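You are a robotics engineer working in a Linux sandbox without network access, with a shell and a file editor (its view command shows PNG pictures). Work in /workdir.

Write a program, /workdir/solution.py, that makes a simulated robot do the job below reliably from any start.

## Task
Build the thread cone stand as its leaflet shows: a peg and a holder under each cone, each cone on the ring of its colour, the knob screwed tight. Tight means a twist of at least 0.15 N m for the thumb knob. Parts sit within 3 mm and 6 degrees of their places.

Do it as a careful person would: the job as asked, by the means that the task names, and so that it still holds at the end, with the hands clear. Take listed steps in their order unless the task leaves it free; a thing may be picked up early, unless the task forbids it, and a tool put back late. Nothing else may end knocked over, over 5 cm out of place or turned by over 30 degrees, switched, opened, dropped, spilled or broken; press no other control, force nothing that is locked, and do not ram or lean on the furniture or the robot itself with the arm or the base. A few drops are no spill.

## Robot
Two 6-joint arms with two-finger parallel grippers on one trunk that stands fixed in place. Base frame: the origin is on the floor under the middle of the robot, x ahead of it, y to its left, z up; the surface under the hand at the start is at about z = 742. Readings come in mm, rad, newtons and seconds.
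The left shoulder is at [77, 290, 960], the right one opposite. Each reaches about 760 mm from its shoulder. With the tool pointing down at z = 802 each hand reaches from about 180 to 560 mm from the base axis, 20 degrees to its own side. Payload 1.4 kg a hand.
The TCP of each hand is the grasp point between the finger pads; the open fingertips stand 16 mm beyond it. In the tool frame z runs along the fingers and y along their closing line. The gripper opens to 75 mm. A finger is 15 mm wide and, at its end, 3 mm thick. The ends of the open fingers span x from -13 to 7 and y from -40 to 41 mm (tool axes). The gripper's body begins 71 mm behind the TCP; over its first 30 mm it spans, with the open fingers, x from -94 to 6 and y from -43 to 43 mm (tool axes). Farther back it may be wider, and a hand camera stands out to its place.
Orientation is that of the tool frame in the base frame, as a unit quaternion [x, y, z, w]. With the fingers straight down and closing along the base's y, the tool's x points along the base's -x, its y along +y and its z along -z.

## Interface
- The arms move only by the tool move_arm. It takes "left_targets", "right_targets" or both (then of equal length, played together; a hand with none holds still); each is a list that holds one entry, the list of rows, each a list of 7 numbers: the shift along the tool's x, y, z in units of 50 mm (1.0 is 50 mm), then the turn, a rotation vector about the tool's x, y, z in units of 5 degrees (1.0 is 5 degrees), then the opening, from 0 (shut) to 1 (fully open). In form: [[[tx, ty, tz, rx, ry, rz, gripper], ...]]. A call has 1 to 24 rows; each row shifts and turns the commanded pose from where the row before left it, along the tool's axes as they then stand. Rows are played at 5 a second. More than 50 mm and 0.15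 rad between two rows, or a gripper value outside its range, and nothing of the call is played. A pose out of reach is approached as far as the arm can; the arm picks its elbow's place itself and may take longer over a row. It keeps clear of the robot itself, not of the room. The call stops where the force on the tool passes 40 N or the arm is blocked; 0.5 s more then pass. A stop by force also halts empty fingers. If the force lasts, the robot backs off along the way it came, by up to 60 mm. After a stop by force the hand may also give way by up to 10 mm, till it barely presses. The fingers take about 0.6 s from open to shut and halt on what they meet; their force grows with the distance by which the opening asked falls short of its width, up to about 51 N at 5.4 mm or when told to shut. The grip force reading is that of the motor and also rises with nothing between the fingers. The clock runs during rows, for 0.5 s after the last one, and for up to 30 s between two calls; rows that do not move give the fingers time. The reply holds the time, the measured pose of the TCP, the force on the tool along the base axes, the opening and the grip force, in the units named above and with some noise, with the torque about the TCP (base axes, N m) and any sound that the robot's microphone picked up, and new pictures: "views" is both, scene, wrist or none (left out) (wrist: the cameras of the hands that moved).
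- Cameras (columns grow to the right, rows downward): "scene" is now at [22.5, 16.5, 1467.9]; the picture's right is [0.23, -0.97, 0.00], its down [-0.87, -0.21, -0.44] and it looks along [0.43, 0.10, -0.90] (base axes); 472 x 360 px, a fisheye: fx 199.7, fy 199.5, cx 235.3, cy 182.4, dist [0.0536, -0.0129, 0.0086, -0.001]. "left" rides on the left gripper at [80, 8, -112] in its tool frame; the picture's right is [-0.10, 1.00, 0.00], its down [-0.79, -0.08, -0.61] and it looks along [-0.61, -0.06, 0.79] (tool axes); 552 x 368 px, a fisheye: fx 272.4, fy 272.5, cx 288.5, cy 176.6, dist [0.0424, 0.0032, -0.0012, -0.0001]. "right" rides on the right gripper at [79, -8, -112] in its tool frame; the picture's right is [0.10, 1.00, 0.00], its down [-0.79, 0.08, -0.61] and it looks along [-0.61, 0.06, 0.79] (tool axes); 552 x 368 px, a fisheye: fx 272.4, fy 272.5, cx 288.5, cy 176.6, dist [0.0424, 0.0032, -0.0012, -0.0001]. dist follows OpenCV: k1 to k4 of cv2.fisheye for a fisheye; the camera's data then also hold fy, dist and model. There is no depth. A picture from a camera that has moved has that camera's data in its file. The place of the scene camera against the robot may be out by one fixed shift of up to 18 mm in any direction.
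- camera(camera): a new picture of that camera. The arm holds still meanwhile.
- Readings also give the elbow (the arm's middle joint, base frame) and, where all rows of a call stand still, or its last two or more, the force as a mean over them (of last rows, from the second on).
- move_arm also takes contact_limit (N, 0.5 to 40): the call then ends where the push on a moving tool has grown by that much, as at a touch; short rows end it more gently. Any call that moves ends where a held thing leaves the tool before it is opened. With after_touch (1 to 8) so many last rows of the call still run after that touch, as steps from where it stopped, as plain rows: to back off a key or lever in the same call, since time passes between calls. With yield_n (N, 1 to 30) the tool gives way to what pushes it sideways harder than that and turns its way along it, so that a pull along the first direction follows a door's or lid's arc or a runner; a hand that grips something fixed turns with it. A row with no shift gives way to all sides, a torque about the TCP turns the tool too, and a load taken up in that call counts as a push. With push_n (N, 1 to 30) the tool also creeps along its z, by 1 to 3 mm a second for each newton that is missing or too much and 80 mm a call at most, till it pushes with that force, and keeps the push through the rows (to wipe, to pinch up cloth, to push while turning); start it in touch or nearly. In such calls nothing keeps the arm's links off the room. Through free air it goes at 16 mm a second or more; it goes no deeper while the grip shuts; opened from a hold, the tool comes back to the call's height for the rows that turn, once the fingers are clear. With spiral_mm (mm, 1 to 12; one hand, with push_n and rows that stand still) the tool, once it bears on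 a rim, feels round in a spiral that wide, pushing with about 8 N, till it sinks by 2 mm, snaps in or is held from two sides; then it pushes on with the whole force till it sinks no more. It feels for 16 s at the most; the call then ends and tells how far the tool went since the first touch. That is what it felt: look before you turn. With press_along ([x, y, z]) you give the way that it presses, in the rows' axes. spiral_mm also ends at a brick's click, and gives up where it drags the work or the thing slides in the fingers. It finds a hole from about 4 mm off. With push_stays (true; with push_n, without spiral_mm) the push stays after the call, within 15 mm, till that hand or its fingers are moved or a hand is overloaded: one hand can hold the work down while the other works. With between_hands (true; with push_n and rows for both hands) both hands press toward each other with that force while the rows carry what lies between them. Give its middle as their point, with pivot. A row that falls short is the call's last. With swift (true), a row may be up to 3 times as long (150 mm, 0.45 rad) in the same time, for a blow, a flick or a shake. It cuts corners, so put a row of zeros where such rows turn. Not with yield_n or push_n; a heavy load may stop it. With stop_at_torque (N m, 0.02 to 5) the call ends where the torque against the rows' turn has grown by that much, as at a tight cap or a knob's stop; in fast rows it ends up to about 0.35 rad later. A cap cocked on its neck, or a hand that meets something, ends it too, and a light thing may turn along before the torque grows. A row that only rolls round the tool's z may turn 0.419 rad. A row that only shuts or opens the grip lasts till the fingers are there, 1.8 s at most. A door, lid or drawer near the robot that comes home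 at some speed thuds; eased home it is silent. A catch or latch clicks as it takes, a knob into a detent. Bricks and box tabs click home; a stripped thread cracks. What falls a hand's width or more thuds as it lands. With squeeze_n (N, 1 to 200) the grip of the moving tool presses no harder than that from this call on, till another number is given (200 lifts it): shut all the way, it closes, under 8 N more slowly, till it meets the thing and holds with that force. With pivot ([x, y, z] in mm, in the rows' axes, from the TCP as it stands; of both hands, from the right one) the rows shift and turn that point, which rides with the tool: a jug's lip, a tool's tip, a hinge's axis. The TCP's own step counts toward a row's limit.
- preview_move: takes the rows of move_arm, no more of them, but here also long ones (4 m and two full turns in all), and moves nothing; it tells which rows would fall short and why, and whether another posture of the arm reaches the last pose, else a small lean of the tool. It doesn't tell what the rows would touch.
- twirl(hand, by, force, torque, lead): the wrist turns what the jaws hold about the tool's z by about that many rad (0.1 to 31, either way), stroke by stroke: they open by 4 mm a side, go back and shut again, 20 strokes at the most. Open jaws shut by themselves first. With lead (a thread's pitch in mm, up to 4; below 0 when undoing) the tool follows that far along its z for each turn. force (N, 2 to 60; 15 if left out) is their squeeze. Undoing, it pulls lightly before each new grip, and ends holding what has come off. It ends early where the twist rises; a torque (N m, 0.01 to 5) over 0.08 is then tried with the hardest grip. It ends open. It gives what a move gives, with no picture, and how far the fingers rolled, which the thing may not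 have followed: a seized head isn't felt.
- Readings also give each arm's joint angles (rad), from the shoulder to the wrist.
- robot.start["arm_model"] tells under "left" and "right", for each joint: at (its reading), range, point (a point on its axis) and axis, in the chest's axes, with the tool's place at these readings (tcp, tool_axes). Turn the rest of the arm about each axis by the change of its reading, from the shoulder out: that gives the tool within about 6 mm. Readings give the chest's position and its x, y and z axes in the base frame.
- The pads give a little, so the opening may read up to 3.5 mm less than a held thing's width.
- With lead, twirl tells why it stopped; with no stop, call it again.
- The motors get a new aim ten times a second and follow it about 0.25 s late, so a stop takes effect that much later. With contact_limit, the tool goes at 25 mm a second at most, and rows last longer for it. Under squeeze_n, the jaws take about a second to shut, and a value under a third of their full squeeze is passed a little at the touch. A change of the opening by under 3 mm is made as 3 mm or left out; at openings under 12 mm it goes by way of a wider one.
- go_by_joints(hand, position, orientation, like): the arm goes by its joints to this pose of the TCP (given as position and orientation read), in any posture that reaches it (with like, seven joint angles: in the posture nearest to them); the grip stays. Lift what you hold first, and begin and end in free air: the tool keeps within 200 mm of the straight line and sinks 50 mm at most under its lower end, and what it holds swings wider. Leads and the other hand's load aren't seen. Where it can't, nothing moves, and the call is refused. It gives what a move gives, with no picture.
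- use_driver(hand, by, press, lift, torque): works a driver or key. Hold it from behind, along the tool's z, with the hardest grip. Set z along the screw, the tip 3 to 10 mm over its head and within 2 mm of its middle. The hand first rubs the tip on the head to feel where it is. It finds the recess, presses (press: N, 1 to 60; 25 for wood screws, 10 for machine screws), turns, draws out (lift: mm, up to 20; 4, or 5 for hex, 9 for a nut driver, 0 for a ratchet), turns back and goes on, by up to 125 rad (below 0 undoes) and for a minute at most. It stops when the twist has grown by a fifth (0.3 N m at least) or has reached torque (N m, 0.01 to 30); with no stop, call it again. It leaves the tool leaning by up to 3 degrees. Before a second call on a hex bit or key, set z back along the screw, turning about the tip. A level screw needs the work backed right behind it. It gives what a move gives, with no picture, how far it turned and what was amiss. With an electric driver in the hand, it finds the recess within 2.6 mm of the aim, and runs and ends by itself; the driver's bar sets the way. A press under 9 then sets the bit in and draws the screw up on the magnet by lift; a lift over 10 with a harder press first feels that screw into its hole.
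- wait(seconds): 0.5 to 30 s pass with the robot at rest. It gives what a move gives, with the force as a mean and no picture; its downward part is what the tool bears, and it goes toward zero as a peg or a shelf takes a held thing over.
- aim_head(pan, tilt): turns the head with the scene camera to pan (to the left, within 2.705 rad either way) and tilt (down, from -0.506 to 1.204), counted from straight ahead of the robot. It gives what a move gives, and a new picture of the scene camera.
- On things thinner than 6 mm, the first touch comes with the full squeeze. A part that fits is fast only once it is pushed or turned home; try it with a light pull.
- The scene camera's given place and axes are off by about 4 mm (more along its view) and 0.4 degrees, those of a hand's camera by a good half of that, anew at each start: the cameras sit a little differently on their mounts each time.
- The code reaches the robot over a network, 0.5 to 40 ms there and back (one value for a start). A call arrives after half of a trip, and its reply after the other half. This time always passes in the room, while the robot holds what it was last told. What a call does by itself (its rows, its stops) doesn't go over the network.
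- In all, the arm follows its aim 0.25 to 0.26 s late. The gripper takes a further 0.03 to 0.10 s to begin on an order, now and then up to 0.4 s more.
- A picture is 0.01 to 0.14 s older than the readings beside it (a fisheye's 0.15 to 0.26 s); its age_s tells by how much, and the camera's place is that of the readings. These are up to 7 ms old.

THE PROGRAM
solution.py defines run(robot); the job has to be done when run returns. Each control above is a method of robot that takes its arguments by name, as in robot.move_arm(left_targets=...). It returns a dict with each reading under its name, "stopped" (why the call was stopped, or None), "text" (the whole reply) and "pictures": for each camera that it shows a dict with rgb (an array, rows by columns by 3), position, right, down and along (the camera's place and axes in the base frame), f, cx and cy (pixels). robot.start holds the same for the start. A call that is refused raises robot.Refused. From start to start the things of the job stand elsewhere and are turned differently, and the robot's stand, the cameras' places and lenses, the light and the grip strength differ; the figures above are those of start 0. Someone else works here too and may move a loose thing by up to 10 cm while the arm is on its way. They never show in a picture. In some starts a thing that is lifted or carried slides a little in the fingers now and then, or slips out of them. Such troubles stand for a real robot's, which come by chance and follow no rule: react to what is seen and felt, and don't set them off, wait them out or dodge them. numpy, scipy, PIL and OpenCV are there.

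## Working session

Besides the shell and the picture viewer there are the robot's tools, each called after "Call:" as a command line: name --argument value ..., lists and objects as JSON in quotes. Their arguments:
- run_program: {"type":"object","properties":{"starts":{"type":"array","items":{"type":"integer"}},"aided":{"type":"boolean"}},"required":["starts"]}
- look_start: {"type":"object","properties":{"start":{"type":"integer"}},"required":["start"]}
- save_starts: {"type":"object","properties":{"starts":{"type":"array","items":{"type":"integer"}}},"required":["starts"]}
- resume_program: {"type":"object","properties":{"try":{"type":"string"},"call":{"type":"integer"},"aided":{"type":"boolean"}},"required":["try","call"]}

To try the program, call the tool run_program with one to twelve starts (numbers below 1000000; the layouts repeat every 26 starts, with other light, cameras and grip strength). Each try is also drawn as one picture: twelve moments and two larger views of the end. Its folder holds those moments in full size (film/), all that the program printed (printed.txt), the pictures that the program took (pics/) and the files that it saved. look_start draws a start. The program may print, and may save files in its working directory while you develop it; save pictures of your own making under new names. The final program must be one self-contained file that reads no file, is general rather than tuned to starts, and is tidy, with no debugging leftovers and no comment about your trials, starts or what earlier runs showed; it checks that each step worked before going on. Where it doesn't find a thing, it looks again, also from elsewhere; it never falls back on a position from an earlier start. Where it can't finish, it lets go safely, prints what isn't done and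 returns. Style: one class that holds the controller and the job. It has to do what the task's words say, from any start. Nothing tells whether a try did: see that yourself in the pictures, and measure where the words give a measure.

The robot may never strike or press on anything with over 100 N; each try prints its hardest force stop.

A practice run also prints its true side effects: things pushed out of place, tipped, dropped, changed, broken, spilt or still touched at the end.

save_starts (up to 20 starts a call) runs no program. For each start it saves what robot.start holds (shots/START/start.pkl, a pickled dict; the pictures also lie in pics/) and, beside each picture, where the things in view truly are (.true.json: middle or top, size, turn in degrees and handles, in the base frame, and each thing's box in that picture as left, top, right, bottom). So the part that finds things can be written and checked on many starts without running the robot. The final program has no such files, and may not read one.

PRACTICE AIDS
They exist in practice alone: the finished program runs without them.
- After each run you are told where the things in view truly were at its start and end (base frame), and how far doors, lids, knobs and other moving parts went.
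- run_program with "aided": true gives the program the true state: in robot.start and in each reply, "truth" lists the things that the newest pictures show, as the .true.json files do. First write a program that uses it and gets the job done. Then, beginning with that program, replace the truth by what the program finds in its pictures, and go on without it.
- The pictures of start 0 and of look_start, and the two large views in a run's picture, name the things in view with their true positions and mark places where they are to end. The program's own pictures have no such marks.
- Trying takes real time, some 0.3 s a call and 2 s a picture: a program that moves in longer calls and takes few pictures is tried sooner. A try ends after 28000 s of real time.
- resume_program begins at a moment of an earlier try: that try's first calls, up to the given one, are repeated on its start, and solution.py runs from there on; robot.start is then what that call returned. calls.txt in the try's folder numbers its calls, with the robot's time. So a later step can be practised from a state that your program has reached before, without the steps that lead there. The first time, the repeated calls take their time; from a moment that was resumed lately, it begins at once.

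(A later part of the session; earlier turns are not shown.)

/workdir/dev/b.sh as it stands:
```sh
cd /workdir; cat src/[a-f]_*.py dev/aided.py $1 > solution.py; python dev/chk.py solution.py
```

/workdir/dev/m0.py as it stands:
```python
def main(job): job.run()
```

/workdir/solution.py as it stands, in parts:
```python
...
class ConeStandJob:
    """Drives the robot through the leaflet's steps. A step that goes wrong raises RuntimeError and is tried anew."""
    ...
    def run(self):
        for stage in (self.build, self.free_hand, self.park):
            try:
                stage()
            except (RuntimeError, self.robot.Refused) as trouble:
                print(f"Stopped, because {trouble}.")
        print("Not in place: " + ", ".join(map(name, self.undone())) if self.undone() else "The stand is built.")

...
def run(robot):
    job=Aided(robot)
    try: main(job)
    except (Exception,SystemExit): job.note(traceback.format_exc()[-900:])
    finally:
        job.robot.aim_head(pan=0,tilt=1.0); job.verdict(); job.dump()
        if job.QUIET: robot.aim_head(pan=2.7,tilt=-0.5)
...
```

```bash
cd /workdir; cat src/e_see.py
```

```text
    # ------------------------------------------------------------------------------------------------ looking

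    def known(self, but=None):
        return [thing for thing in self.things if thing.pose is not None and thing is not but]

    def loose(self):
        """The parts that are neither fitted nor held."""
        return [thing for thing in self.things
                if thing.kind in KINDS and thing.seat is None and not (self.held and thing is self.held.part)]

    def set_base(self, pose):
        self.base.pose = pose
        for thing in self.things:
            if thing.seat is not None:
                thing.pose = None if pose is None else pose @ thing.seat @ shift(thing.proud * Z)

    def balance(self, camera, view):
        """Set a view's tones against those of the table's top, as this camera has seen it so far."""
        bare = on_table(on_level(view, self.table), -150) & np.isinf(depth_map(view, self.known()))
        self.table_tones.setdefault(camera, []).append(view.tone[::2, ::2][bare][::20])
        view.tone = view.tone - np.median(np.vstack(self.table_tones[camera]), 0)
        return view

    def look(self, arm):
        """A picture from a hand's camera."""
        picture = self.robot.camera(camera=arm.name)["pictures"][arm.name]
        if self.held:
            self.held.part.pose = self.held_pose()
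        hand = Record(kind="hand", pose=self.tool(arm), pieces=hand_pieces(self.gap(arm)))
        return self.balance(arm.name, new_view(picture, hand.pose @ arm.mount, [hand]))

    def look_from_head(self, pan):
        picture = self.robot.aim_head(pan=pan, tilt=1.0)["pictures"]["scene"]
        return self.balance("scene", new_view(picture, camera_pose(picture)))

    def look_round(self, arm):
        """Pictures from high over a hand's half of the table, each time from slightly other places."""
        views, stations = [], LOOKOUTS + self.random.uniform(-0.1, 0.1, LOOKOUTS.shape) * [1, 0, 0, 0, 1, 1]
        for station in stations[self.clearance(arm, stations, FULL_GAP, self.holds(arm)) > LEAST_ROOM]:
            self.travel(arm, station, None if self.holds(arm) else FULL_GAP)
            views.append(self.look(arm))
        return views

    def best_views(self, views, thing):
        """The few views that show most of a thing."""
        shares = [match([view], [depth_map(view, self.known(thing))], thing, thing.pose[None]).shown[0] for view in views]
        worth = [share ** 2 / np.linalg.norm(middle(thing) - origin(view.pose)) for share, view in zip(shares, views)]
        return [views[k] for k in np.argsort(worth)[:-4:-1]]

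    def find_near(self, views, thing, spread=4, spin=3):
        """Find a thing close to where it is taken to be."""
        return locate(self.best_views(views, thing), thing, self.known(thing), shift(middle(thing)),
                      [spread, spread, 0, 0, 0, spin])

    def guesses(self, views, thing, fallen):
        """A few poses that a missing thing may have, where the views show its tint."""
        tint, spin = tints_of(thing)[0], 180 if fallen else 90 if thing is self.rack else 45
        alike = [other for other in self.known() if other.pieces[0].tint in (tint, None)]
        seeds = [(likeness(view.tone[::2, ::2], TINTS[tint]) > 0.6) & np.isinf(depth_map(view, alike)) for view in views]
        hidden = [depth_map(view, self.known()) for view in views]
        for floor in (0, BASE_TOP) if fallen else (0,):
            for rest in resting_poses(thing, fallen):
                guess = new_thing(thing.kind, shift((self.table + floor) * Z) @ rest)
                levels = [on_level(view, middle(guess)[2]) * [1, 1, 0] for view in views]
                blobs = [cells & on_table(level - 400 * X * (thing is self.leaflet)) for cells, level in zip(seeds, levels)]
                spots = np.vstack([level[cells] for cells, level in zip(blobs, levels)])
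                odds = np.concatenate([blob_shares(cells) for cells in blobs])
                odds *= (room_at(spots + (self.table + 20) * Z, self.known()) < 0) == bool(floor)
                if odds.any():
                    spots = self.random.choice(spots, 1000, p=odds / odds.sum())
                    yield from likely_poses(views, hidden, thing, guess.pose, spots, np.radians(spin), self.random)

    def search(self, views, thing, fallen):
        """Look all over the views for a missing thing: standing as it was laid out, or fallen in any way."""
        if thing.kind in ("peg", "mast") and not fallen and self.rack.pose is not None:
            poses, spreads = [self.rack.pose @ shift([x, 0, RACK_FLOOR]) for x in RACK_SLOTS], (3, 0)
        else:
            poses, spreads = self.guesses(views, thing, fallen), (leeway(thing), 12)
        best = Record(score=FOUND, pose=None)
        for guess in (new_thing(thing.kind, pose, thing.colour) for pose in poses):
            if best.score < SURE and room_at(middle(guess), self.known()) > 3:
                found = self.find_near(views, guess, *spreads)
                guess.pose = found.pose
                stands_free = room_at(middle(guess), self.known()) > np.ptp(corners(thing), axis=0).min() / 2 - 2
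                if found.score > best.score and found.shown > 0.5 and (stands_free or thing.kind not in KINDS):
                    best = found
        thing.pose = best.pose
        if thing is self.base and best.pose is not None:
            self.set_base(turned_to_rings(self.best_views(views, thing)[0], best.pose))
        self.note('SEARCH', name(thing), fallen, *([] if best.pose is None else [middle(thing), best.pose[2, 2], best.score, best.shown]))  #dbg

    def take_stock(self, views, things):
        """Bring what is known of these things up to date with the views."""
        for thing in things:
            if thing.pose is not None:
                found = self.find_near(views, thing)
                if found.shown > 0.4:
                    if found.score <= FOUND: self.note('LOST', name(thing), origin(thing.pose), found.score, found.shown)  #dbg
                    thing.pose = found.pose if found.score > FOUND else None
        self.set_base(self.base.pose)
        for fallen in (False, True):
            for thing in things:
                if thing.pose is None and (thing.kind in KINDS or not fallen):
                    self.search(views, thing, fallen)

    def sight_base(self, view, spread):
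        """The camera's pose in the base's frame, where the base may seem so far off, and the share of its rings seen."""
        frame = shift(middle(self.base))
        pose = nudged(self.base, frame, seek([view], [depth_map(view, self.known(self.base))], self.base, frame,
                                             spread * np.array([1, 1, 0.5, 0.1, 0.1, 0.15])))
        cameras = inverse(np.array([pose, self.base.pose]))[:, None] @ view.pose
        cameras = (cameras @ turn(np.radians(grid(*[np.linspace(-2, 2, 5)] * 3)))).reshape(-1, 4, 4)
        return fit_rings(view, cameras[ring_scores(view, cameras).argmax()], inverse(self.base.pose) @ view.pose,
                         spread * np.array([1, 1, 0.25, 0.05, 0.05, 0.25]) * (1 if spread < 5 else 10))

    def calibration_stations(self, arm, count=7):
        """Joint angles from which a hand's camera sees the base's rings well, as unlike each other as can be."""
        *place, yaw, tilt, roll = self.random.uniform([-230, -330, 130, -2.2, -0.3, -0.6], [130, 330, 300, 2.2, 0.7, 0.6],
                                                      (8000, 6)).T
        tools = shift(origin(self.base.pose) + np.transpose(place)) @ turn(Z, yaw) @ turn(Y, np.pi - tilt) @ turn(X, roll)
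        view = new_view(self.robot.start["pictures"][arm.name], arm.mount)
        rings = carry(self.base.pose, ring_marks(6)[0])
        pixels = project(view, rings, tools @ arm.mount)
        hand = depth_map(view, [Record(kind="hand", pose=np.eye(4), pieces=hand_pieces(FULL_GAP))])
        shown = (np.isinf(at_cells(hand, pixels + [0, 15])) & in_picture(view, pixels, 20)).mean(1)
        away = origin(tools @ arm.mount) - rings.mean(0)
        q = joints_for(arm, tools)
        worth = shown ** 3 * np.minimum(unit(away)[:, 2], 0.8) / np.maximum(np.linalg.norm(away, axis=1), 280) * (q[:, 2] > 0.9)
        for way in (0 * Z, X, -X, Y, -Y):
            tried = worth > 0.3 * worth.max()
            worth[tried] *= self.clearance(arm, joints_for(arm, shift(30 * way) @ tools[tried]), FULL_GAP) >= TRAVEL_ROOM
            worth[~tried] = 0
        chosen = [np.argmax(worth / (1 + np.abs(q[:, 5])))]
        while len(chosen) < count:
            unlike = np.linalg.norm(np.clip(q[:, None] - q[chosen], -1, 1), axis=-1).min(1)
            chosen.append(np.argmax(unlike * worth ** 1.5))
        self.note('stations', (worth > 0).sum(), worth[chosen] * 3500)  #dbg
        return q[sorted((k for k in chosen if worth[k] > 0), key=lambda k: -np.inf if k == chosen[0] else q[k, 5])]

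    def calibrate(self, arm):
        """Find what an arm's readings and its camera's mount are off by, from views of the base's rings."""
        angles, cameras, misfit = [], [], np.inf
        for station in self.calibration_stations(arm):
            if self.clearance(arm, [station], FULL_GAP)[0] > LEAST_ROOM:
                self.travel(arm, station)
                camera, share = self.sight_base(self.look(arm), 8 if cameras else 25)
                self.note('cal', arm.name, share)  #dbg
                if share > 0.4:
                    angles.append(joints_for(arm.given, self.read_tool(arm)))
                    cameras.append(self.base.pose @ camera)
                    model, misfit = fit_arm(arm, np.array(angles), np.array(cameras), middle(self.base))
                    vars(arm).update(vars(model))
        self.note('calibrated', len(cameras), misfit, np.degrees(arm.offsets), origin(arm.root - arm.given.root))  #dbg
        return len(cameras) >= 5 and misfit < 2.5

    def find_large_things(self):
        """Find base, leaflet and rack from the head, or failing that from the hands."""
        large = [self.base, self.leaflet, self.rack]
        for pan in (0.0, 0.4, -0.4):
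            if pan == 0 or any(thing.pose is None for thing in large):
                self.take_stock([self.look_from_head(pan)], large)
        for arm in self.arms:
            for view in self.look_round(arm) if any(thing.pose is None for thing in large) else []:
                self.take_stock([view], [thing for thing in large if thing.pose is None])
        if self.base.pose is None or self.rack.pose is None:
            raise RuntimeError("the base or the rack of pegs is nowhere to be seen")

    def get_bearings(self):
        """With the arms out of the head's sight, find the large things; then fit each arm's model against the base."""
        for arm in self.arms:
            self.follow(arm, [self.joints(arm) - [0, 0.35, 0, 0, 0, 0], PARKED])
        for _ in range(3):
            self.find_large_things()
            self.foreseen = [new_thing("clutter", shift(self.table * Z))]
            self.foreseen += [new_thing("mast", self.rack.pose @ shift([x, 0, RACK_FLOOR])) for x in RACK_SLOTS[::4]]
            if all(self.calibrate(arm) for arm in self.arms):
                self.trunk.pose = shift(sum(origin(arm.root - arm.given.root) for arm in self.arms) / 2)
                self.foreseen = []
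                return
            self.park()
        raise RuntimeError("the hands' cameras don't agree with the arms' readings")

    def survey(self):
        """Look over the whole table with both hands, and find where all loose things now are."""
        arms = [self.held.arm] if self.held else sorted(self.arms, key=self.is_parked)
        views = [view for arm in arms for view in self.look_round(arm)]
        self.take_stock(views, [self.base, self.rack] + self.loose())
        if self.base.pose is None:
            raise RuntimeError("the base is nowhere to be seen")
        for part in self.loose():
            for seat in self.seats_for(part):
                if part.pose is None and part.tries:
                    self.see_seated(views, part, seat, 2.5, FOUND)

    def find_base_again(self, view, point):
        """Set the base's pose from a hand's picture, so that it is right against this hand at a point on the base.

        Returns how far off it may still be: more where too little of its rings is in sight.
        """
        self.set_base(shift((self.table - self.base.pose[2, 3]) * Z) @ self.base.pose)
        rings = carry(self.base.pose, ring_marks()[0])
        pixels, hidden = project(view, rings), depth_map(view, self.known(self.base))
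        due = np.mean(in_picture(view, pixels, 15) & (at_cells(hidden, pixels) > np.linalg.norm(rings - origin(view.pose), axis=1)))
        for spread in (4, 15):
            camera, share = self.sight_base(view, spread)
            if share > max(0.1, 0.3 * due):
                seen = view.pose @ inverse(camera)
                pose = shift(carry(seen, point)) @ turn(Z, heading(seen)) @ shift(-point)
                self.note('base', share, due, origin(pose - self.base.pose), np.degrees(rotation_vector(seen @ inverse(self.base.pose))))  #dbg
                self.set_base(pose)
                return 0.5
            self.note('NO BASE', share, due)  #dbg
            if due < 0.35:
                return 2.5
        raise RuntimeError("the base is no longer where it was")

    def inspect(self, arm, part):
        """From just above a loose part, see that it is still there, and exactly where."""
        found = locate([self.look(arm)], part, self.known(part), shift(middle(part)), [4.5, 4.5, 2.5, 0, 0, 2])
        self.note('inspect', origin(found.pose - part.pose), found.score, found.shown, 'err', self.error(part, found.pose))  #dbg
        if found.score < GONE:
            part.pose = None
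            raise RuntimeError(f"the {name(part)} is no longer where it was")
        part.pose = found.pose

    def see_seated(self, views, part, seat, spread, least=GONE):
        """Whether a part shows at a seat, home or as proud as it was felt to be. If it does, note how it stands."""
        home, best = self.base.pose @ seat, Record(score=least, pose=None)
        for height in {0, 8 * round(part.proud / 8)}:
            guess = new_thing(part.kind, home @ shift(height * Z), part.colour)
            guess.marks = [values[carry(seat, part.marks[0])[:, 2] > BASE_TOP - 1] for values in part.marks]
            found = locate(views, guess, self.known(part), guess.pose, [spread, spread, 4, 1.5, 1.5, 2])
            self.note('VERIFY', name(part), part.proud, origin(found.pose - home), found.score, found.shown, 'true', self.true_seat(guess, seat))  #dbg
            if found.score > best.score and origin(found.pose - home)[2] > -6:
                best = found
        if best.pose is not None:
            part.pose, part.seat, part.proud = best.pose, seat, max(origin(best.pose - home)[2], 0)
        return best.pose is not None

    def check_seat(self, views, part):
        return self.see_seated(views, part, part.seat, self.find_base_again(views[-1], origin(part.seat)))

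    def grips(self):
        """Whether the fingers stand as wide as the part that they should hold."""
        return abs(self.gap(self.held.arm) + 1 - KINDS[self.held.part.kind].width) < 5

    def check_hold(self, view, suspect=False):
        """See that the part is in the fingers, and how it sits there. Returns whether it has slid a good way.

        Where that is suspected, less evidence of it will do.
        """
        part, tool = self.held.part, self.tool(self.held.arm)
        if not self.grips():
            raise RuntimeError(f"the {name(part)} is not in the fingers")
        pads = tool @ shift(KINDS[part.kind].grip[1] * Z) @ turn(Y, np.arctan2(self.held.pose[0, 2], self.held.pose[2, 2]))
        found, slid = (locate([view], part, self.known(part), pads, spreads)
                       for spreads in ([0.8, 0.5, 0.5, 0.2, 0.2, 0.3], [2, 0.4, 5, 0.3, 16 if suspect else 8, 0.5]))
        both = match([view], [depth_map(view, self.known(part))], part, np.array([found.pose, slid.pose]), 1.5)
        if np.diff(both.evidence) > (0.05 if suspect else 0.13):
            self.note('SLID', found.score, slid.score, np.diff(both.evidence)[0])  #dbg
            found = slid
        self.note('hold', origin(inverse(pads) @ found.pose @ inverse(part.pose) @ pads), np.degrees(rotation_vector(inverse(pads) @ found.pose @ inverse(part.pose) @ pads)), found.score, found.shown, 'err', self.error(part, part.pose), '->', self.error(part, found.pose), 'gap', self.gap(self.held.arm))  #dbg
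        before = part.pose
        if found.score > GONE and found.shown > 0.4:
            part.pose, self.held.pose = found.pose, inverse(tool) @ found.pose
        return np.linalg.norm(origin(part.pose - before)) > 7 or np.linalg.norm((part.pose - before)[:3, 2]) > 0.1
```

```bash
cd /workdir; cat src/f_job.py; nproc; free -g
```

```text
    # ------------------------------------------------------------------------------------------------ handling

    def hover_over(self, arm, part, grip):
        self.travel(arm, joints_for(arm, shift(hover_height(part.kind) * Z) @ part.pose @ grip), open_gap(part.kind))

    def take_hold(self, arm, part, grip, squeeze):
        """Come down on a part till the tool has the pose grip in the part's frame, and shut the fingers."""
        self.line(arm, shift(8 * Z) @ part.pose @ grip)
        self.line(arm, part.pose @ grip, speed=0.2)
        self.settle(arm, part.pose @ grip)
        self.move(arm, gap=0, hold=3, squeeze_n=squeeze)
        off = origin(inverse(self.tool(arm)) @ part.pose @ grip)
        self.held = Record(arm=arm, part=part, source=part.pose, pose=shift(off * [1, 0, 1]) @ inverse(grip))
        self.note('gripped', off, self.gap(arm), self.reading[arm.name + '_grip_force'])  #dbg
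        if not self.grips():
            raise RuntimeError(f"the fingers missed the {name(part)}")

    def pick(self, arm, part, grip):
        """Take a part and lift it clear."""
        self.hover_over(arm, part, grip)
        self.inspect(arm, part)
        self.take_hold(arm, part, grip, KINDS[part.kind].squeeze)
        self.line(arm, shift(35 * Z) @ self.tool(arm), speed=0.3)
        self.check_hold(self.look(arm))

    def open_fingers(self, arm, gap):
        """Take the load off the arm, so that it doesn't spring, and open its fingers."""
        self.move(arm, [self.joints(arm)], hold=0)
        self.move(arm, [self.joints(arm)], gap, hold=3)
        arm.lag = np.zeros(6)

    def let_go(self):
        """Leave the held part where it is and rise clear of it. Returns views of it from below and from above."""
        arm, part = self.held.arm, self.held.part
        part.pose, self.held = self.held_pose(), None
        self.open_fingers(arm, open_gap(part.kind))
        close = self.look(arm)
        self.line(arm, shift(hover_height(part.kind) * Z) @ self.tool(arm))
        return [close, self.look(arm)]

    def aim_at(self, seat, view):
        """From a view above a seat: where the held part has to go, by the base and by what stands there already."""
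        kind = self.held.part.kind
        mouth = origin(seat) + KINDS[kind].entry * Z
        spread = self.find_base_again(view, mouth)
        goal, mouth = self.base.pose @ seat, carry(self.base.pose, mouth)
        for thing in self.things:
            if thing.kind == KINDS[kind].onto and thing.seat is not None and np.allclose(origin(thing.seat - seat)[:2], 0):
                foot = self.base.pose @ shift(origin(seat) * [1, 1, 0] + MAST_FOOT * Z)
                found = locate([view], thing, self.known(thing), foot, [0.6 * spread, 0.6 * spread, spread, 1, 1, 1])
                off = carry(found.pose @ inverse(thing.pose), mouth) - mouth
                self.note('onto', off, found.score, found.shown, 'err', self.error(thing, thing.pose, 1), '->', self.error(thing, found.pose, 1))  #dbg
                if found.score > GONE:
                    goal = shift(off * [1, 1, 0]) @ goal
        return goal

    def bring(self, seat):
        """Carry the held part to just above its seat. Returns the seat as it is turned to suit, and the way to lean."""
        arm, part = self.held.arm, self.held.part
        spec = KINDS[part.kind]
        seats = seat @ turn(Z, np.arange(spec.sides) * 2 * np.pi / spec.sides)
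        score, ways = self.rate_fits(arm, part, self.base.pose @ seat, inverse(seat) @ seats @ inverse(self.held.pose))
        best = stroke(score > 0)[0] if part.kind == "knob" and score.max() > 0 else score.argmax()
        self.note('bring', name(part), score[best], ways[best])  #dbg
        if np.isinf(score[best]):
            raise RuntimeError(f"the {name(part)} can't be fitted as it is held")
        self.travel(arm, joints_for(arm, shift((spec.clear + 22) * Z) @ self.base.pose @ seats[best] @ inverse(self.held.pose)))
        return seats[best], ways[best]

    def height_over(self, goal):
        return origin(self.held_pose() - goal)[2]

    def hook_in(self, goal, way):
        """Lean the part so that its rim catches in the opening, draw it to the middle and stand it up.

        Returns the goal, with its height set by the touch; None if the part was held up on its way down.
        """
        spec, arm, across = KINDS[self.held.part.kind], self.held.arm, np.cross(Z, way)
        mouth, draw = shift(spec.entry * Z) @ goal, np.sign(spec.drag) * way

        def at(height, along, lean):
            return shift(height * Z + along * draw) @ about(origin(mouth), turn(across, lean * spec.lean)) @ mouth

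        back, tool = -abs(spec.drag), inverse(self.held.pose)
        self.line(arm, at(spec.clear - spec.entry + 12, back, 1) @ tool, speed=0.4)
        self.settle(arm, at(spec.clear - spec.entry + 12, back, 1) @ tool, 2.5)
        for height in sorted({spec.clear - spec.entry + 5, 5}, reverse=True):
            self.line(arm, at(height, back, 1) @ tool, speed=0.2)
            if self.height_over(mouth) > 8.5 > height and spec.clear > spec.entry:
                return None
            self.settle(arm, at(height, back, 1) @ tool, 1.2)
            self.trace('hover', mouth, draw)  #dbg
        self.bear([(at(z, back, 1), -push * Z) for z, push in ((3, 0), (1, 0), (0, 0.8), (0, 1.6), (0, 2.5))])
        self.trace('touch', mouth, draw)  #dbg
        touch = np.clip(self.height_over(mouth), -3, 8)
        mouth, along = shift(touch * Z) @ mouth, back / 3
        for force in DRAGS[:5 + spec.wobble // 2]:
            off = origin(self.held_pose() - mouth)
            if off[2] < -min(spec.sink + 1, 3) or off @ draw > 8 + 1.6 * spec.wobble:
                break
            aside = -np.clip(off @ across / 4, -0.5, 0.5)
            self.bear([(at(-1, along, 1), force * draw + (aside + side) * across - 2 * Z) for side in (0, 0.7, -0.7, 0)])
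            self.trace(f'drag {force}', mouth, draw)  #dbg
            along = np.clip(origin(self.held_pose() - mouth) @ draw, 0, spec.wobble)
        self.bear([(at(-1 - min(spec.sink + 1, 3) * share, max(along, 0), 1 - share), (1 - share) * draw - 3 * Z)
                   for share in np.arange(1, 7) / 6])
        self.trace('upright', mouth, draw)  #dbg
        return shift(touch * Z) @ goal

    def press(self, goal, push):
        """Press the part down with a force, rocking it a little so that it can't jam."""
        here = shift(max(self.height_over(goal), -5) * Z) @ goal
        rocks = turn(Z, np.arange(7) * 1.2)[:, :3, 0] * np.array([0.5, 1, 1, 1, 1, 0.5, 0])[:, None]
        stopped = self.bear([(here, force * (0.1 * rock - Z)) for rock, force in zip(rocks, np.linspace(push - 3, push, 7))])
        self.trace(f'push {push:.0f}', goal, X)  #dbg
        return stopped

    def is_started(self, goal):
        """Whether the part has gone in: it sinks well under a light push, or else it withstands a light pull."""
        spec = KINDS[self.held.part.kind]
        for push in (6, 9) if spec.push > 9 else (4,):
            if self.height_over(goal) > spec.entry - 8:
                self.press(goal, push)
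        height = self.height_over(goal)
        if spec.entry - spec.sink < height < spec.entry - 1.5 and spec.push > 10:
            self.bear([(shift(height * Z) @ goal, pull * Z) for pull in (-6, -3, 0, 1.5, 2.5)])
            self.trace('pull', goal, X)  #dbg
            return self.height_over(goal) < height + 2
        return height <= spec.entry - spec.sink

    def push_home(self, goal):
        """Press the part into its place with a force that grows till it is there. Returns whether it got there."""
        most = KINDS[self.held.part.kind].push if self.held.pose[2, 2] < -np.cos(STEEP) else 10
        for push in range(10, most + 1, 5):
            before = self.height_over(goal)
            if self.press(goal, push) or before < 3 or before - 2 < self.height_over(goal) < 6:
                break
        here = shift(origin(self.held_pose() - goal)) @ goal
        self.bear([(here, -force * Z) for force in np.linspace(push, 1, push // 4 + 1)[1:]])
        self.trace('eased', goal, X)  #dbg
        return before < 3 or before - 2 < origin(here - goal)[2] < 6 or origin(here - goal)[2] < 0.5

    def slide_down(self, goal):
        """Lower the part along its peg."""
        start = origin(self.held_pose() - goal)
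        self.bear([(shift([*start[:2], z]) @ goal, -Z) for z in np.linspace(start[2], 2, int(abs(start[2]) / 8) + 2)[1:]])
        self.trace('slid', goal, X)  #dbg

    def engage(self, seat):
        """Get the held part started in or on what takes it at its seat. Returns its goal."""
        arm, part = self.held.arm, self.held.part
        spec, misses, slid = KINDS[part.kind], 0, True
        for attempt in range(len(NEAR_MISSES)):
            if slid:
                seat, way = self.bring(seat)
            view = self.look(arm)
            slid = self.check_hold(view, suspect=attempt > 0)
            if slid:
                misses = 0
                continue
            goal, (along, aside) = self.aim_at(seat, view), NEAR_MISSES[misses]
            tried = shift(along * (np.sign(spec.drag) or 0.5) * way + aside * np.cross(Z, way)) @ goal
            if spec.lean:
                felt = self.hook_in(tried, way)
            else:
                self.settle(arm, shift((spec.clear + 22) * Z) @ tried @ inverse(self.held.pose))
                self.line(arm, shift(10 * Z) @ tried @ inverse(self.held.pose))
                felt = tried
            if felt is not None and self.is_started(shift(origin(felt - tried)) @ goal):
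                part.seat, part.proud = seat, self.height_over(felt)
                return shift(origin(felt - tried)) @ goal
            self.note('MISSED')  #dbg
            arm.lag, misses = np.zeros(6), misses + 1
            self.line(arm, shift((spec.clear + 22) * Z) @ goal @ inverse(self.held.pose))
        raise RuntimeError(f"the {name(part)} did not go in")

    def leave(self, goal, felt_home):
        """Let go of a part at its seat. It is home if it looks so, and felt so unless it slides home by itself."""
        part = self.held.part
        part.proud = 0.0 if felt_home else max(self.height_over(goal), 0)
        part.home = self.check_seat(self.let_go(), part) and (felt_home or KINDS[part.kind].push == 10) and part.proud < 4

    def fit(self, seat):
        """Start the held part in its seat on the base, and send it home if this grip allows."""
        part = self.held.part
        part.tries = 1
        goal = self.engage(seat)
        if part.kind == "knob":
            self.turn_down(goal, 0, self.stroke_end(goal))
        elif KINDS[part.kind].entry > 20:
            self.slide_down(goal)
        self.leave(goal, part.kind != "knob" and self.push_home(goal))

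    def finish(self, part):
        """Take a better grip on a part that is started, and push or screw it home."""
        options = []
        for arm in self.arms:
            for tilt, grips in zip(TILTS, grip_poses(part.kind, TILTS)):
                scores = self.rate_fits(arm, part, self.base.pose @ part.seat, grips, leaning=False)[0]
                first, count = stroke(scores > 0) if part.kind == "knob" else (scores.argmax(), 0)
                options.append((scores[first] + 5 * count - 10 * abs(tilt - 0.2) - 30 * (tilt > STEEP), arm, grips[first]))
        score, arm, grip = max(options, key=lambda option: option[0])
        self.note('===== FINISH', name(part), arm.name, np.degrees(np.arctan2(-grip[2, 0], -grip[2, 2])), score)  #dbg
        if np.isinf(score):
            raise RuntimeError(f"the {name(part)} is out of reach at its seat")
        self.hover_over(arm, part, grip)
        if not self.check_seat([self.look(arm)], part):
            part.pose = part.seat = None
            raise RuntimeError(f"the {name(part)} is not at its seat")
        goal = self.base.pose @ part.seat
        part.pose = shift(carry(part.pose, origin(grip)) - carry(goal, origin(grip))) @ goal
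        if part.kind == "knob":
            goal = shift(origin(part.pose - goal) * [1, 1, 0]) @ goal
            self.take_hold(arm, part, grip, LIGHT_GRIP)
            self.leave(goal, self.screw(goal, grip))
        else:
            self.take_hold(arm, part, grip, KINDS[part.kind].squeeze)
            self.leave(goal, self.push_home(goal))

    def twist(self):
        return self.reading[self.held.arm.name + "_torque"][2]

    def stroke_end(self, goal):
        """How far the hand can turn the knob clockwise from its goal."""
        angles = np.arange(0, -5, -0.13)
        scores = self.rate_fits(self.held.arm, self.held.part, goal, turn(Z, angles) @ inverse(self.held.pose))[0]
        return angles[np.argmin(np.r_[scores[1:] > 0, False])]

    def turn_down(self, goal, start, end):
        here = shift(self.height_over(goal) * Z) @ goal
        self.bear([(here @ turn(Z, angle), -3 * Z) for angle in np.linspace(start, end, int((start - end) / 0.13) + 2)[1:]])
        self.trace('turned', goal @ turn(Z, end), X)  #dbg

    def screw(self, goal, grip):
        """Turn the knob down stroke by stroke with a light grip, then tighten it with a hard one, if it can be."""
        arm, end, stiff = self.held.arm, self.stroke_end(goal), False
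        for _ in range(int(50 / max(-end, 0.8)) + 4):
            angle = 0.0
            while angle > end and not (stiff and self.twist() >= TIGHT):
                step = end if not stiff else -0.035 if self.twist() > STIFF else -0.1
                self.turn_down(goal, angle, angle + step)
                angle += step
            if stiff and self.twist() >= TIGHT:
                return True
            stiff = self.twist() > STIFF
            self.open_fingers(arm, 46)
            self.follow(arm, joints_for(arm, shift(3 * Z) @ goal @ turn(Z, np.linspace(end, 0, 12)[1:]) @ grip))
            self.settle(arm, shift(3 * Z) @ goal @ grip, 1)
            self.knob_truth(arm)  #dbg
            self.move(arm, gap=0, hold=3, squeeze_n=KINDS["knob"].squeeze if stiff else LIGHT_GRIP)
            if not self.grips():
                break
        return False

    def set_down(self, spot, rest):
        """Lower the held part to a pose on the table, from which it comes to rest at another, and let go."""
        arm, part, tool = self.held.arm, self.held.part, inverse(self.held.pose)
        self.travel(arm, joints_for(arm, shift(40 * Z) @ spot @ tool))
        self.line(arm, shift(6 * Z) @ spot @ tool)
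        self.settle(arm, shift(5 * Z) @ spot @ tool, 3)
        self.bear([(shift(z * Z) @ spot, -push * Z) for z, push in ((2, 0), (0, 0), (0, 1.5), (0, 3), (0, 5))])
        self.trace('set down', spot, X)  #dbg
        self.let_go()
        part.pose = shift(origin(part.pose - spot) * [1, 1, 0]) @ rest

    def free_spots(self, part, rest, goal):
        """Poses for a part that rests in this way on free places of the table, the handiest on its way first."""
        spots = grid(np.arange(250, 600, 35), np.arange(-420, 421, 35), [self.table])
        poses = shift(spots) @ turn(Z, self.random.uniform(0, 2 * np.pi, len(spots))) @ rest
        balls = np.array(KINDS[part.kind].balls)
        room = (room_at(carry(poses, balls[:, :3]), self.known(part)) - balls[:, 3]).min(1)
        detour = (np.linalg.norm(spots - origin(part.pose), axis=1) + np.linalg.norm(spots - origin(goal), axis=1)
                  + np.abs(spots[:, 0] - 380) - 3 * np.minimum(room, 90))
        return [poses[k] for k in np.argsort(detour) if room[k] > 25]

    def plan_relay(self, part, rest, picks):
        """The best way to bring a part to rest in this way where it can be gripped to be fitted, or to be stood up."""
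        spec, goals = KINDS[part.kind], [self.base.pose @ seat for seat in self.seats_for(part)]
        fits = [np.max([self.rate_fits(arm, part, goal, grip_poses(part.kind, TILTS))[0].max(1) for goal in goals], 0)
                if rest[2, 2] > 0.5 or 0 not in spec.rests else ROOMY for arm in self.arms]
        leans = ANY_TILTS - np.sign(ANY_TILTS) * np.arccos(rest[2, 2])
        tips = np.clip(leans, -0.26, 0.26) * (spec.height < spec.width and abs(rest[2, 2] - part.pose[2, 2]) > 0.5)
        best = None
        for count, spot in enumerate(self.free_spots(part, rest, goals[0])):
            if best and count > 15:
                break
            onward = max(np.minimum(self.rate_picks(arm, part, spot)[0].max(1), fit).max() for arm, fit in zip(self.arms, fits))
            for arm, (pick_scores, pick_tools) in zip(self.arms, picks) if onward > 0 else []:
                set_scores, set_tools = self.rate_picks(arm, part, spot, ANY_TILTS - tips)
                scores = np.minimum(pick_scores.max(1), set_scores.max(1)) - np.abs(leans - 0.2) + onward
                k = scores.argmax()
                if np.isfinite(scores[k]) and (best is None or scores[k] > best.score):
                    grip = inverse(part.pose) @ pick_tools[k, pick_scores[k].argmax()]
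                    pose = set_tools[k, set_scores[k].argmax()] @ inverse(grip)
                    best = Record(score=scores[k], arm=arm, grip=grip, rest=spot, pose=shift((self.table - lowest(part, pose)) * Z) @ pose)
        return best

    def relay(self, part):
        """Pick a part that can't be fitted from where or how it rests, to set it down better. Returns whether it can."""
        picks = [self.rate_picks(arm, part, part.pose, ANY_TILTS) for arm in self.arms]
        rests = [rest for rest in resting_poses(part, fallen=part.pose[2, 2] < 0.5) if rest[2, 2] > -0.5]
        if part.relays == MOST_RELAYS or part.pose[2, 2] > 0.5 and 0 not in KINDS[part.kind].rests:
            return False
        self.foreseen = self.still_to_come(part.kind)
        plan = next(filter(None, (self.plan_relay(part, rest, picks) for rest in rests)), None)
        self.foreseen = []
        if plan:
            self.note('RELAY', name(part), plan.arm.name, origin(part.pose), origin(plan.pose), plan.score, np.degrees(np.arccos(plan.rest[2, 2].clip(-1, 1))))  #dbg
            part.relays += 1
            self.errand = lambda: self.set_down(plan.pose, plan.rest)
            self.pick(plan.arm, part, plan.grip)
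        return plan is not None

    # ------------------------------------------------------------------------------------------------ the steps

    def open_seats(self, kind):
        """The seats of a kind of part that are still empty, by the colour of their ring."""
        places = RINGS if kind in ("peg", "holder", "cone") else {None: (0, 0)}
        seats = {colour: shift([*at, KINDS[kind].foot]) for colour, at in places.items()}
        taken = [thing.seat for thing in self.things if thing.kind == kind and thing.seat is not None]
        return {colour: seat for colour, seat in seats.items() if not any(np.allclose(origin(seat - other), 0) for other in taken)}

    def seats_for(self, part):
        return [seat for colour, seat in self.open_seats(part.kind).items() if part.colour in (None, colour)]

    def still_to_come(self, kind):
        """The parts that will stand on the base by the time that this kind has its turn."""
        return [new_thing(earlier, self.base.pose @ seat) for earlier in list(KINDS)[:list(KINDS).index(kind)]
                for seat in self.open_seats(earlier).values()]

    def hemmed_in(self, kind):
        """Loose parts for later steps that can be reached now, but no more once the stand has grown."""
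        for part in self.loose():
            if part.kind not in ("peg", "mast", kind) and part.pose is not None and np.linalg.norm(origin(part.pose - self.base.pose)) < 250:
                self.foreseen = self.still_to_come(part.kind)
                then = max(self.rate_picks(arm, part, part.pose)[0].max() for arm in self.arms)
                self.foreseen = []
                if then < 0 <= max(self.rate_picks(arm, part, part.pose)[0].max() for arm in self.arms):
                    yield part

    def fetch(self, kind):
        """Pick one more part of a kind: of those that suit each other, the pair whose seat is farthest away."""
        seats = self.open_seats(kind)
        parts = [thing for thing in self.loose() if thing.kind == kind and thing.pose is not None]
        if not parts:
            raise RuntimeError(f"no {kind} is to be seen")
        goals = [self.base.pose @ seat for seat in seats.values()]
        plans = self.plan(parts, goals)
        scores = np.array([[-1000 if part.colour not in (None, colour) else plans[i, j].score if (i, j) in plans else -100
                            for j, colour in enumerate(seats)] for i, part in enumerate(parts)])
        i, j = max(zip(*linear_sum_assignment(-scores)), key=lambda pair: min(scores[pair], 25) + 0.05 * goals[pair[1]][0, 3])
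        if scores[i, j] < 0 and self.relay(parts[i]):
            return
        if (i, j) not in plans:
            raise RuntimeError(f"the {name(parts[i])} can't be brought to its place")
        plan = plans[i, j]
        self.note('=====', name(plan.part), plan.arm.name, np.degrees(plan.tilt), plan.score, origin(plan.part.pose), list(seats)[j])  #dbg
        self.errand = lambda: self.fit(list(seats.values())[j])
        self.pick(plan.arm, plan.part, plan.grip)

    def undone(self):
        """The parts that are not yet home, in the leaflet's order."""
        return [thing for kind in KINDS for thing in self.things if thing.kind == kind and not thing.home]

    def next_step(self):
        started = [part for part in self.undone() if part.seat is not None]
        if self.held:
            self.errand()
        elif started and started[0].tries < 4:
            started[0].tries += 1
            self.finish(started[0])
        elif started:
            print(f"The {name(started[0])} goes no farther, and may not be home.")
            started[0].home = True
        elif not any(self.relay(part) for part in self.hemmed_in(self.undone()[0].kind)):
            self.fetch(self.undone()[0].kind)

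    def free_hand(self, keep=()):
        """Let go of a part that is lost or started at its seat; put any other back, unless it is of a kind to keep."""
        if self.held and not self.grips():
            arm, part = self.held.arm, self.held.part
            part.pose = part.seat = self.held = None
            self.open_fingers(arm, open_gap(part.kind))
            above = shift(hover_height(part.kind) * Z) @ self.tool(arm)
            if self.clearance(arm, [joints_for(arm, above)], arm.gap)[0] > LEAST_ROOM:
                self.line(arm, above)
        elif self.held and self.held.part.seat is not None:
            self.let_go()
        elif self.held and self.held.part.kind not in keep:
            self.set_down(self.held.source, self.held.source)

    def build(self):
        """Go through the steps. After a mishap, see anew where everything is and go on from there."""
        self.get_bearings()
        for _ in range(MOST_MISHAPS):
            try:
                self.free_hand(keep=("peg", "mast"))
                self.survey()
                self.report()  #dbg
                while self.undone():
                    self.next_step()
                return
            except (RuntimeError, self.robot.Refused) as trouble:
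                self.note('TROUBLE', trouble)  #dbg
                print(f"Looking again, because {trouble}.")

    def run(self):
        for stage in (self.build, self.free_hand, self.park):
            try:
                stage()
            except (RuntimeError, self.robot.Refused) as trouble:
                print(f"Stopped, because {trouble}.")
        print("Not in place: " + ", ".join(map(name, self.undone())) if self.undone() else "The stand is built.")
2
               total        used        free      shared  buff/cache   available
Mem:               3           0           3           0           0           3
Swap:              0           0           0
```

```bash
cd /workdir; cat > dev/final.sh <<'E'
cd /workdir
( cat src/[a-f]_*.py | grep -v '#dbg$'; printf '\n\ndef run(robot):\n    ConeStandJob(robot).run()\n' ) > solution.py
python dev/chk.py solution.py
E
cat dev/o.py; cat dev/c.sh; cat dev/k16.py; sh dev/final.sh; wc solution.py; sh dev/b.sh dev/m0.py; ls runs | tail -12; du -sh runs; df -h . | tail -1
```

```text
# outline of runs: one token per step, with what is unusual
import sys,re,glob
for f in sorted(glob.glob(f'/workdir/runs/{sys.argv[1]}/notes.txt')):
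    o=[]
    for l in open(f):
        w=l.split()
        if len(w)<3: continue
        if w[2]=='=====':
            m=re.match(r'(FINISH )?(\w+)( cone)? (\w+) (\S+) (\S+)',' '.join(w[3:])); o.append(f" {w[0]}:{'F' if m[1] else ''}{m[2][:2]}{m[4][0].upper()}{float(m[5]):.0f}"+(f'(sc{float(m[6]):.0f})' if float(m[6])<10 else ''))
        elif w[2]=='RELAY': o.append(f' {w[0]}:RELAY-{w[3][:3]}')
        elif w[2]=='MISSED': o.append('!')
        elif w[2]=='SLID': o.append('~')
        elif w[2]=='TROUBLE': o.append(f" [{w[0]} {' '.join(w[3:])[:60]}]")
        elif w[2]=='VERIFY':
            m=re.search(r'\[([^]]*)\] (\S+) \S+ true \[([^]]*)\] tilt (\d+)',l)
            if m:
                z=float(m[1].split()[2]); t=[float(x) for x in m[3].split()]
                if abs(z-t[2])>2.5 or float(m[2])<.55: o.append(f'(V{z:.0f}/{t[2]:.0f} s{m[2]})')
        elif w[2]=='inspect':
            m=re.search(r'\[([^]]*)\] (\S+) (\S+)',l)
            if float(m[2])<.55: o.append(f'(I{m[2]})')
        elif w[2]=='REPORT': o+=[' R:'+x for x in w[3:] if 'MISS' in x or re.search(r'\d\d|[89]',x)]
        elif w[2]=='calibrated' and (int(w[3])<7 or float(w[4])>1.2): o.append(f' cal{w[3]}/{w[4]}')
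        elif 'Traceback' in l or 'Error' in l: o.append(l)
        elif w[2]=='END':
            for k,v,t in re.findall(r'(\w+)\[([^]]*)\]t(\d+)',l):
                x,y,z=map(int,v.split(',')); r=52 if k in('peg','hold','cone') else 0; e=((abs(x)-r)**2+(abs(y)-r)**2+(z-dict(peg=55.5,hold=40,cone=83,mast=114,cros=202,knob=220.5)[k])**2)**.5
                if e>2.3 or int(t)>2: o.append(f' END:{k}[{v}]t{t}')
    print(f.split('/')[-2][9:]+''.join(o))
# usage: c.sh run from to [width] [keep rot?] (compact trace)
R='s/ rot \[[^]]*\]//'; [ -n "$5" ] && R='s/zzz//'
sed 's/\[ */[/g; s/  */ /g; s/ \]/]/g' /workdir/runs/$1/notes.txt | grep -v 'SEARCH\|MARK' | awk -v a=$2 -v b=$3 '$1>=a && $1<=b {if($3=="base"||$3=="====="||$3=="NO")printf "\n%s",$1; $1="";$2=""; print}' | sed 's/ T \[[^]]*\]$//; s/,//g; s/\.0\b//g; s/\. / /g; s/\.\]/]/g' | sed "$R" | sed '/drag\|hover\|upright/s/ F \[.*//' | cut -c1-${4:-130} | awk 'NF==0{printf "\n";next}{printf "%s;",$0}' | sed 's/  */ /g'; echo
exec(open('/workdir/dev/sv.py').read())
runs=sorted(os.path.basename(r) for r in glob.glob('/workdir/runs/'+sys.argv[1]))[int(sys.argv[2])::2]
for run in runs:
  for n,j,views,T in list(surveys(run))[:2]:
    o=[]; j.note=lambda *a:o.append(a); t0=time.time()
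    j.take_stock(views,[j.base,j.rack]+j.loose()); out=[]
    for t in j.loose():
        c=[np.linalg.norm(middle(u)-middle(t)) for u in T if u.kind==t.kind and u.colour==t.colour] if t.pose is not None else []
        if t.pose is None: out.append(name(t)+':MISSING')
        elif not c or min(c)>7.5: out.append(f"{name(t)}{middle(t)[:2].round()}:{min(c+[999]):.0f}")
    if out or any(a[0]=="SEARCH" and len(a)>4 and a[5]<.7 for a in o): print(run,n,len(views),f'{time.time()-t0:.0f}s',*out,'|',*[f'{a[1]}={a[5]:.2f}' for a in o if a[0]=='SEARCH' and len(a)>4 and a[5]<.7],*['LOST '+a[1] for a in o if a[0]=='LOST'],flush=True)
unused edge_marks
 1657 11114 91241 solution.py
unused edge_marks
unused time
029_start54
029_start60
030_start54
030_start60
031_start79
031_start80
032_start101
032_start83
032_start86
032_start87
032_start90
032_start97
7.6G	runs
/dev/vda        252G  9.7G   72G  12% /
```

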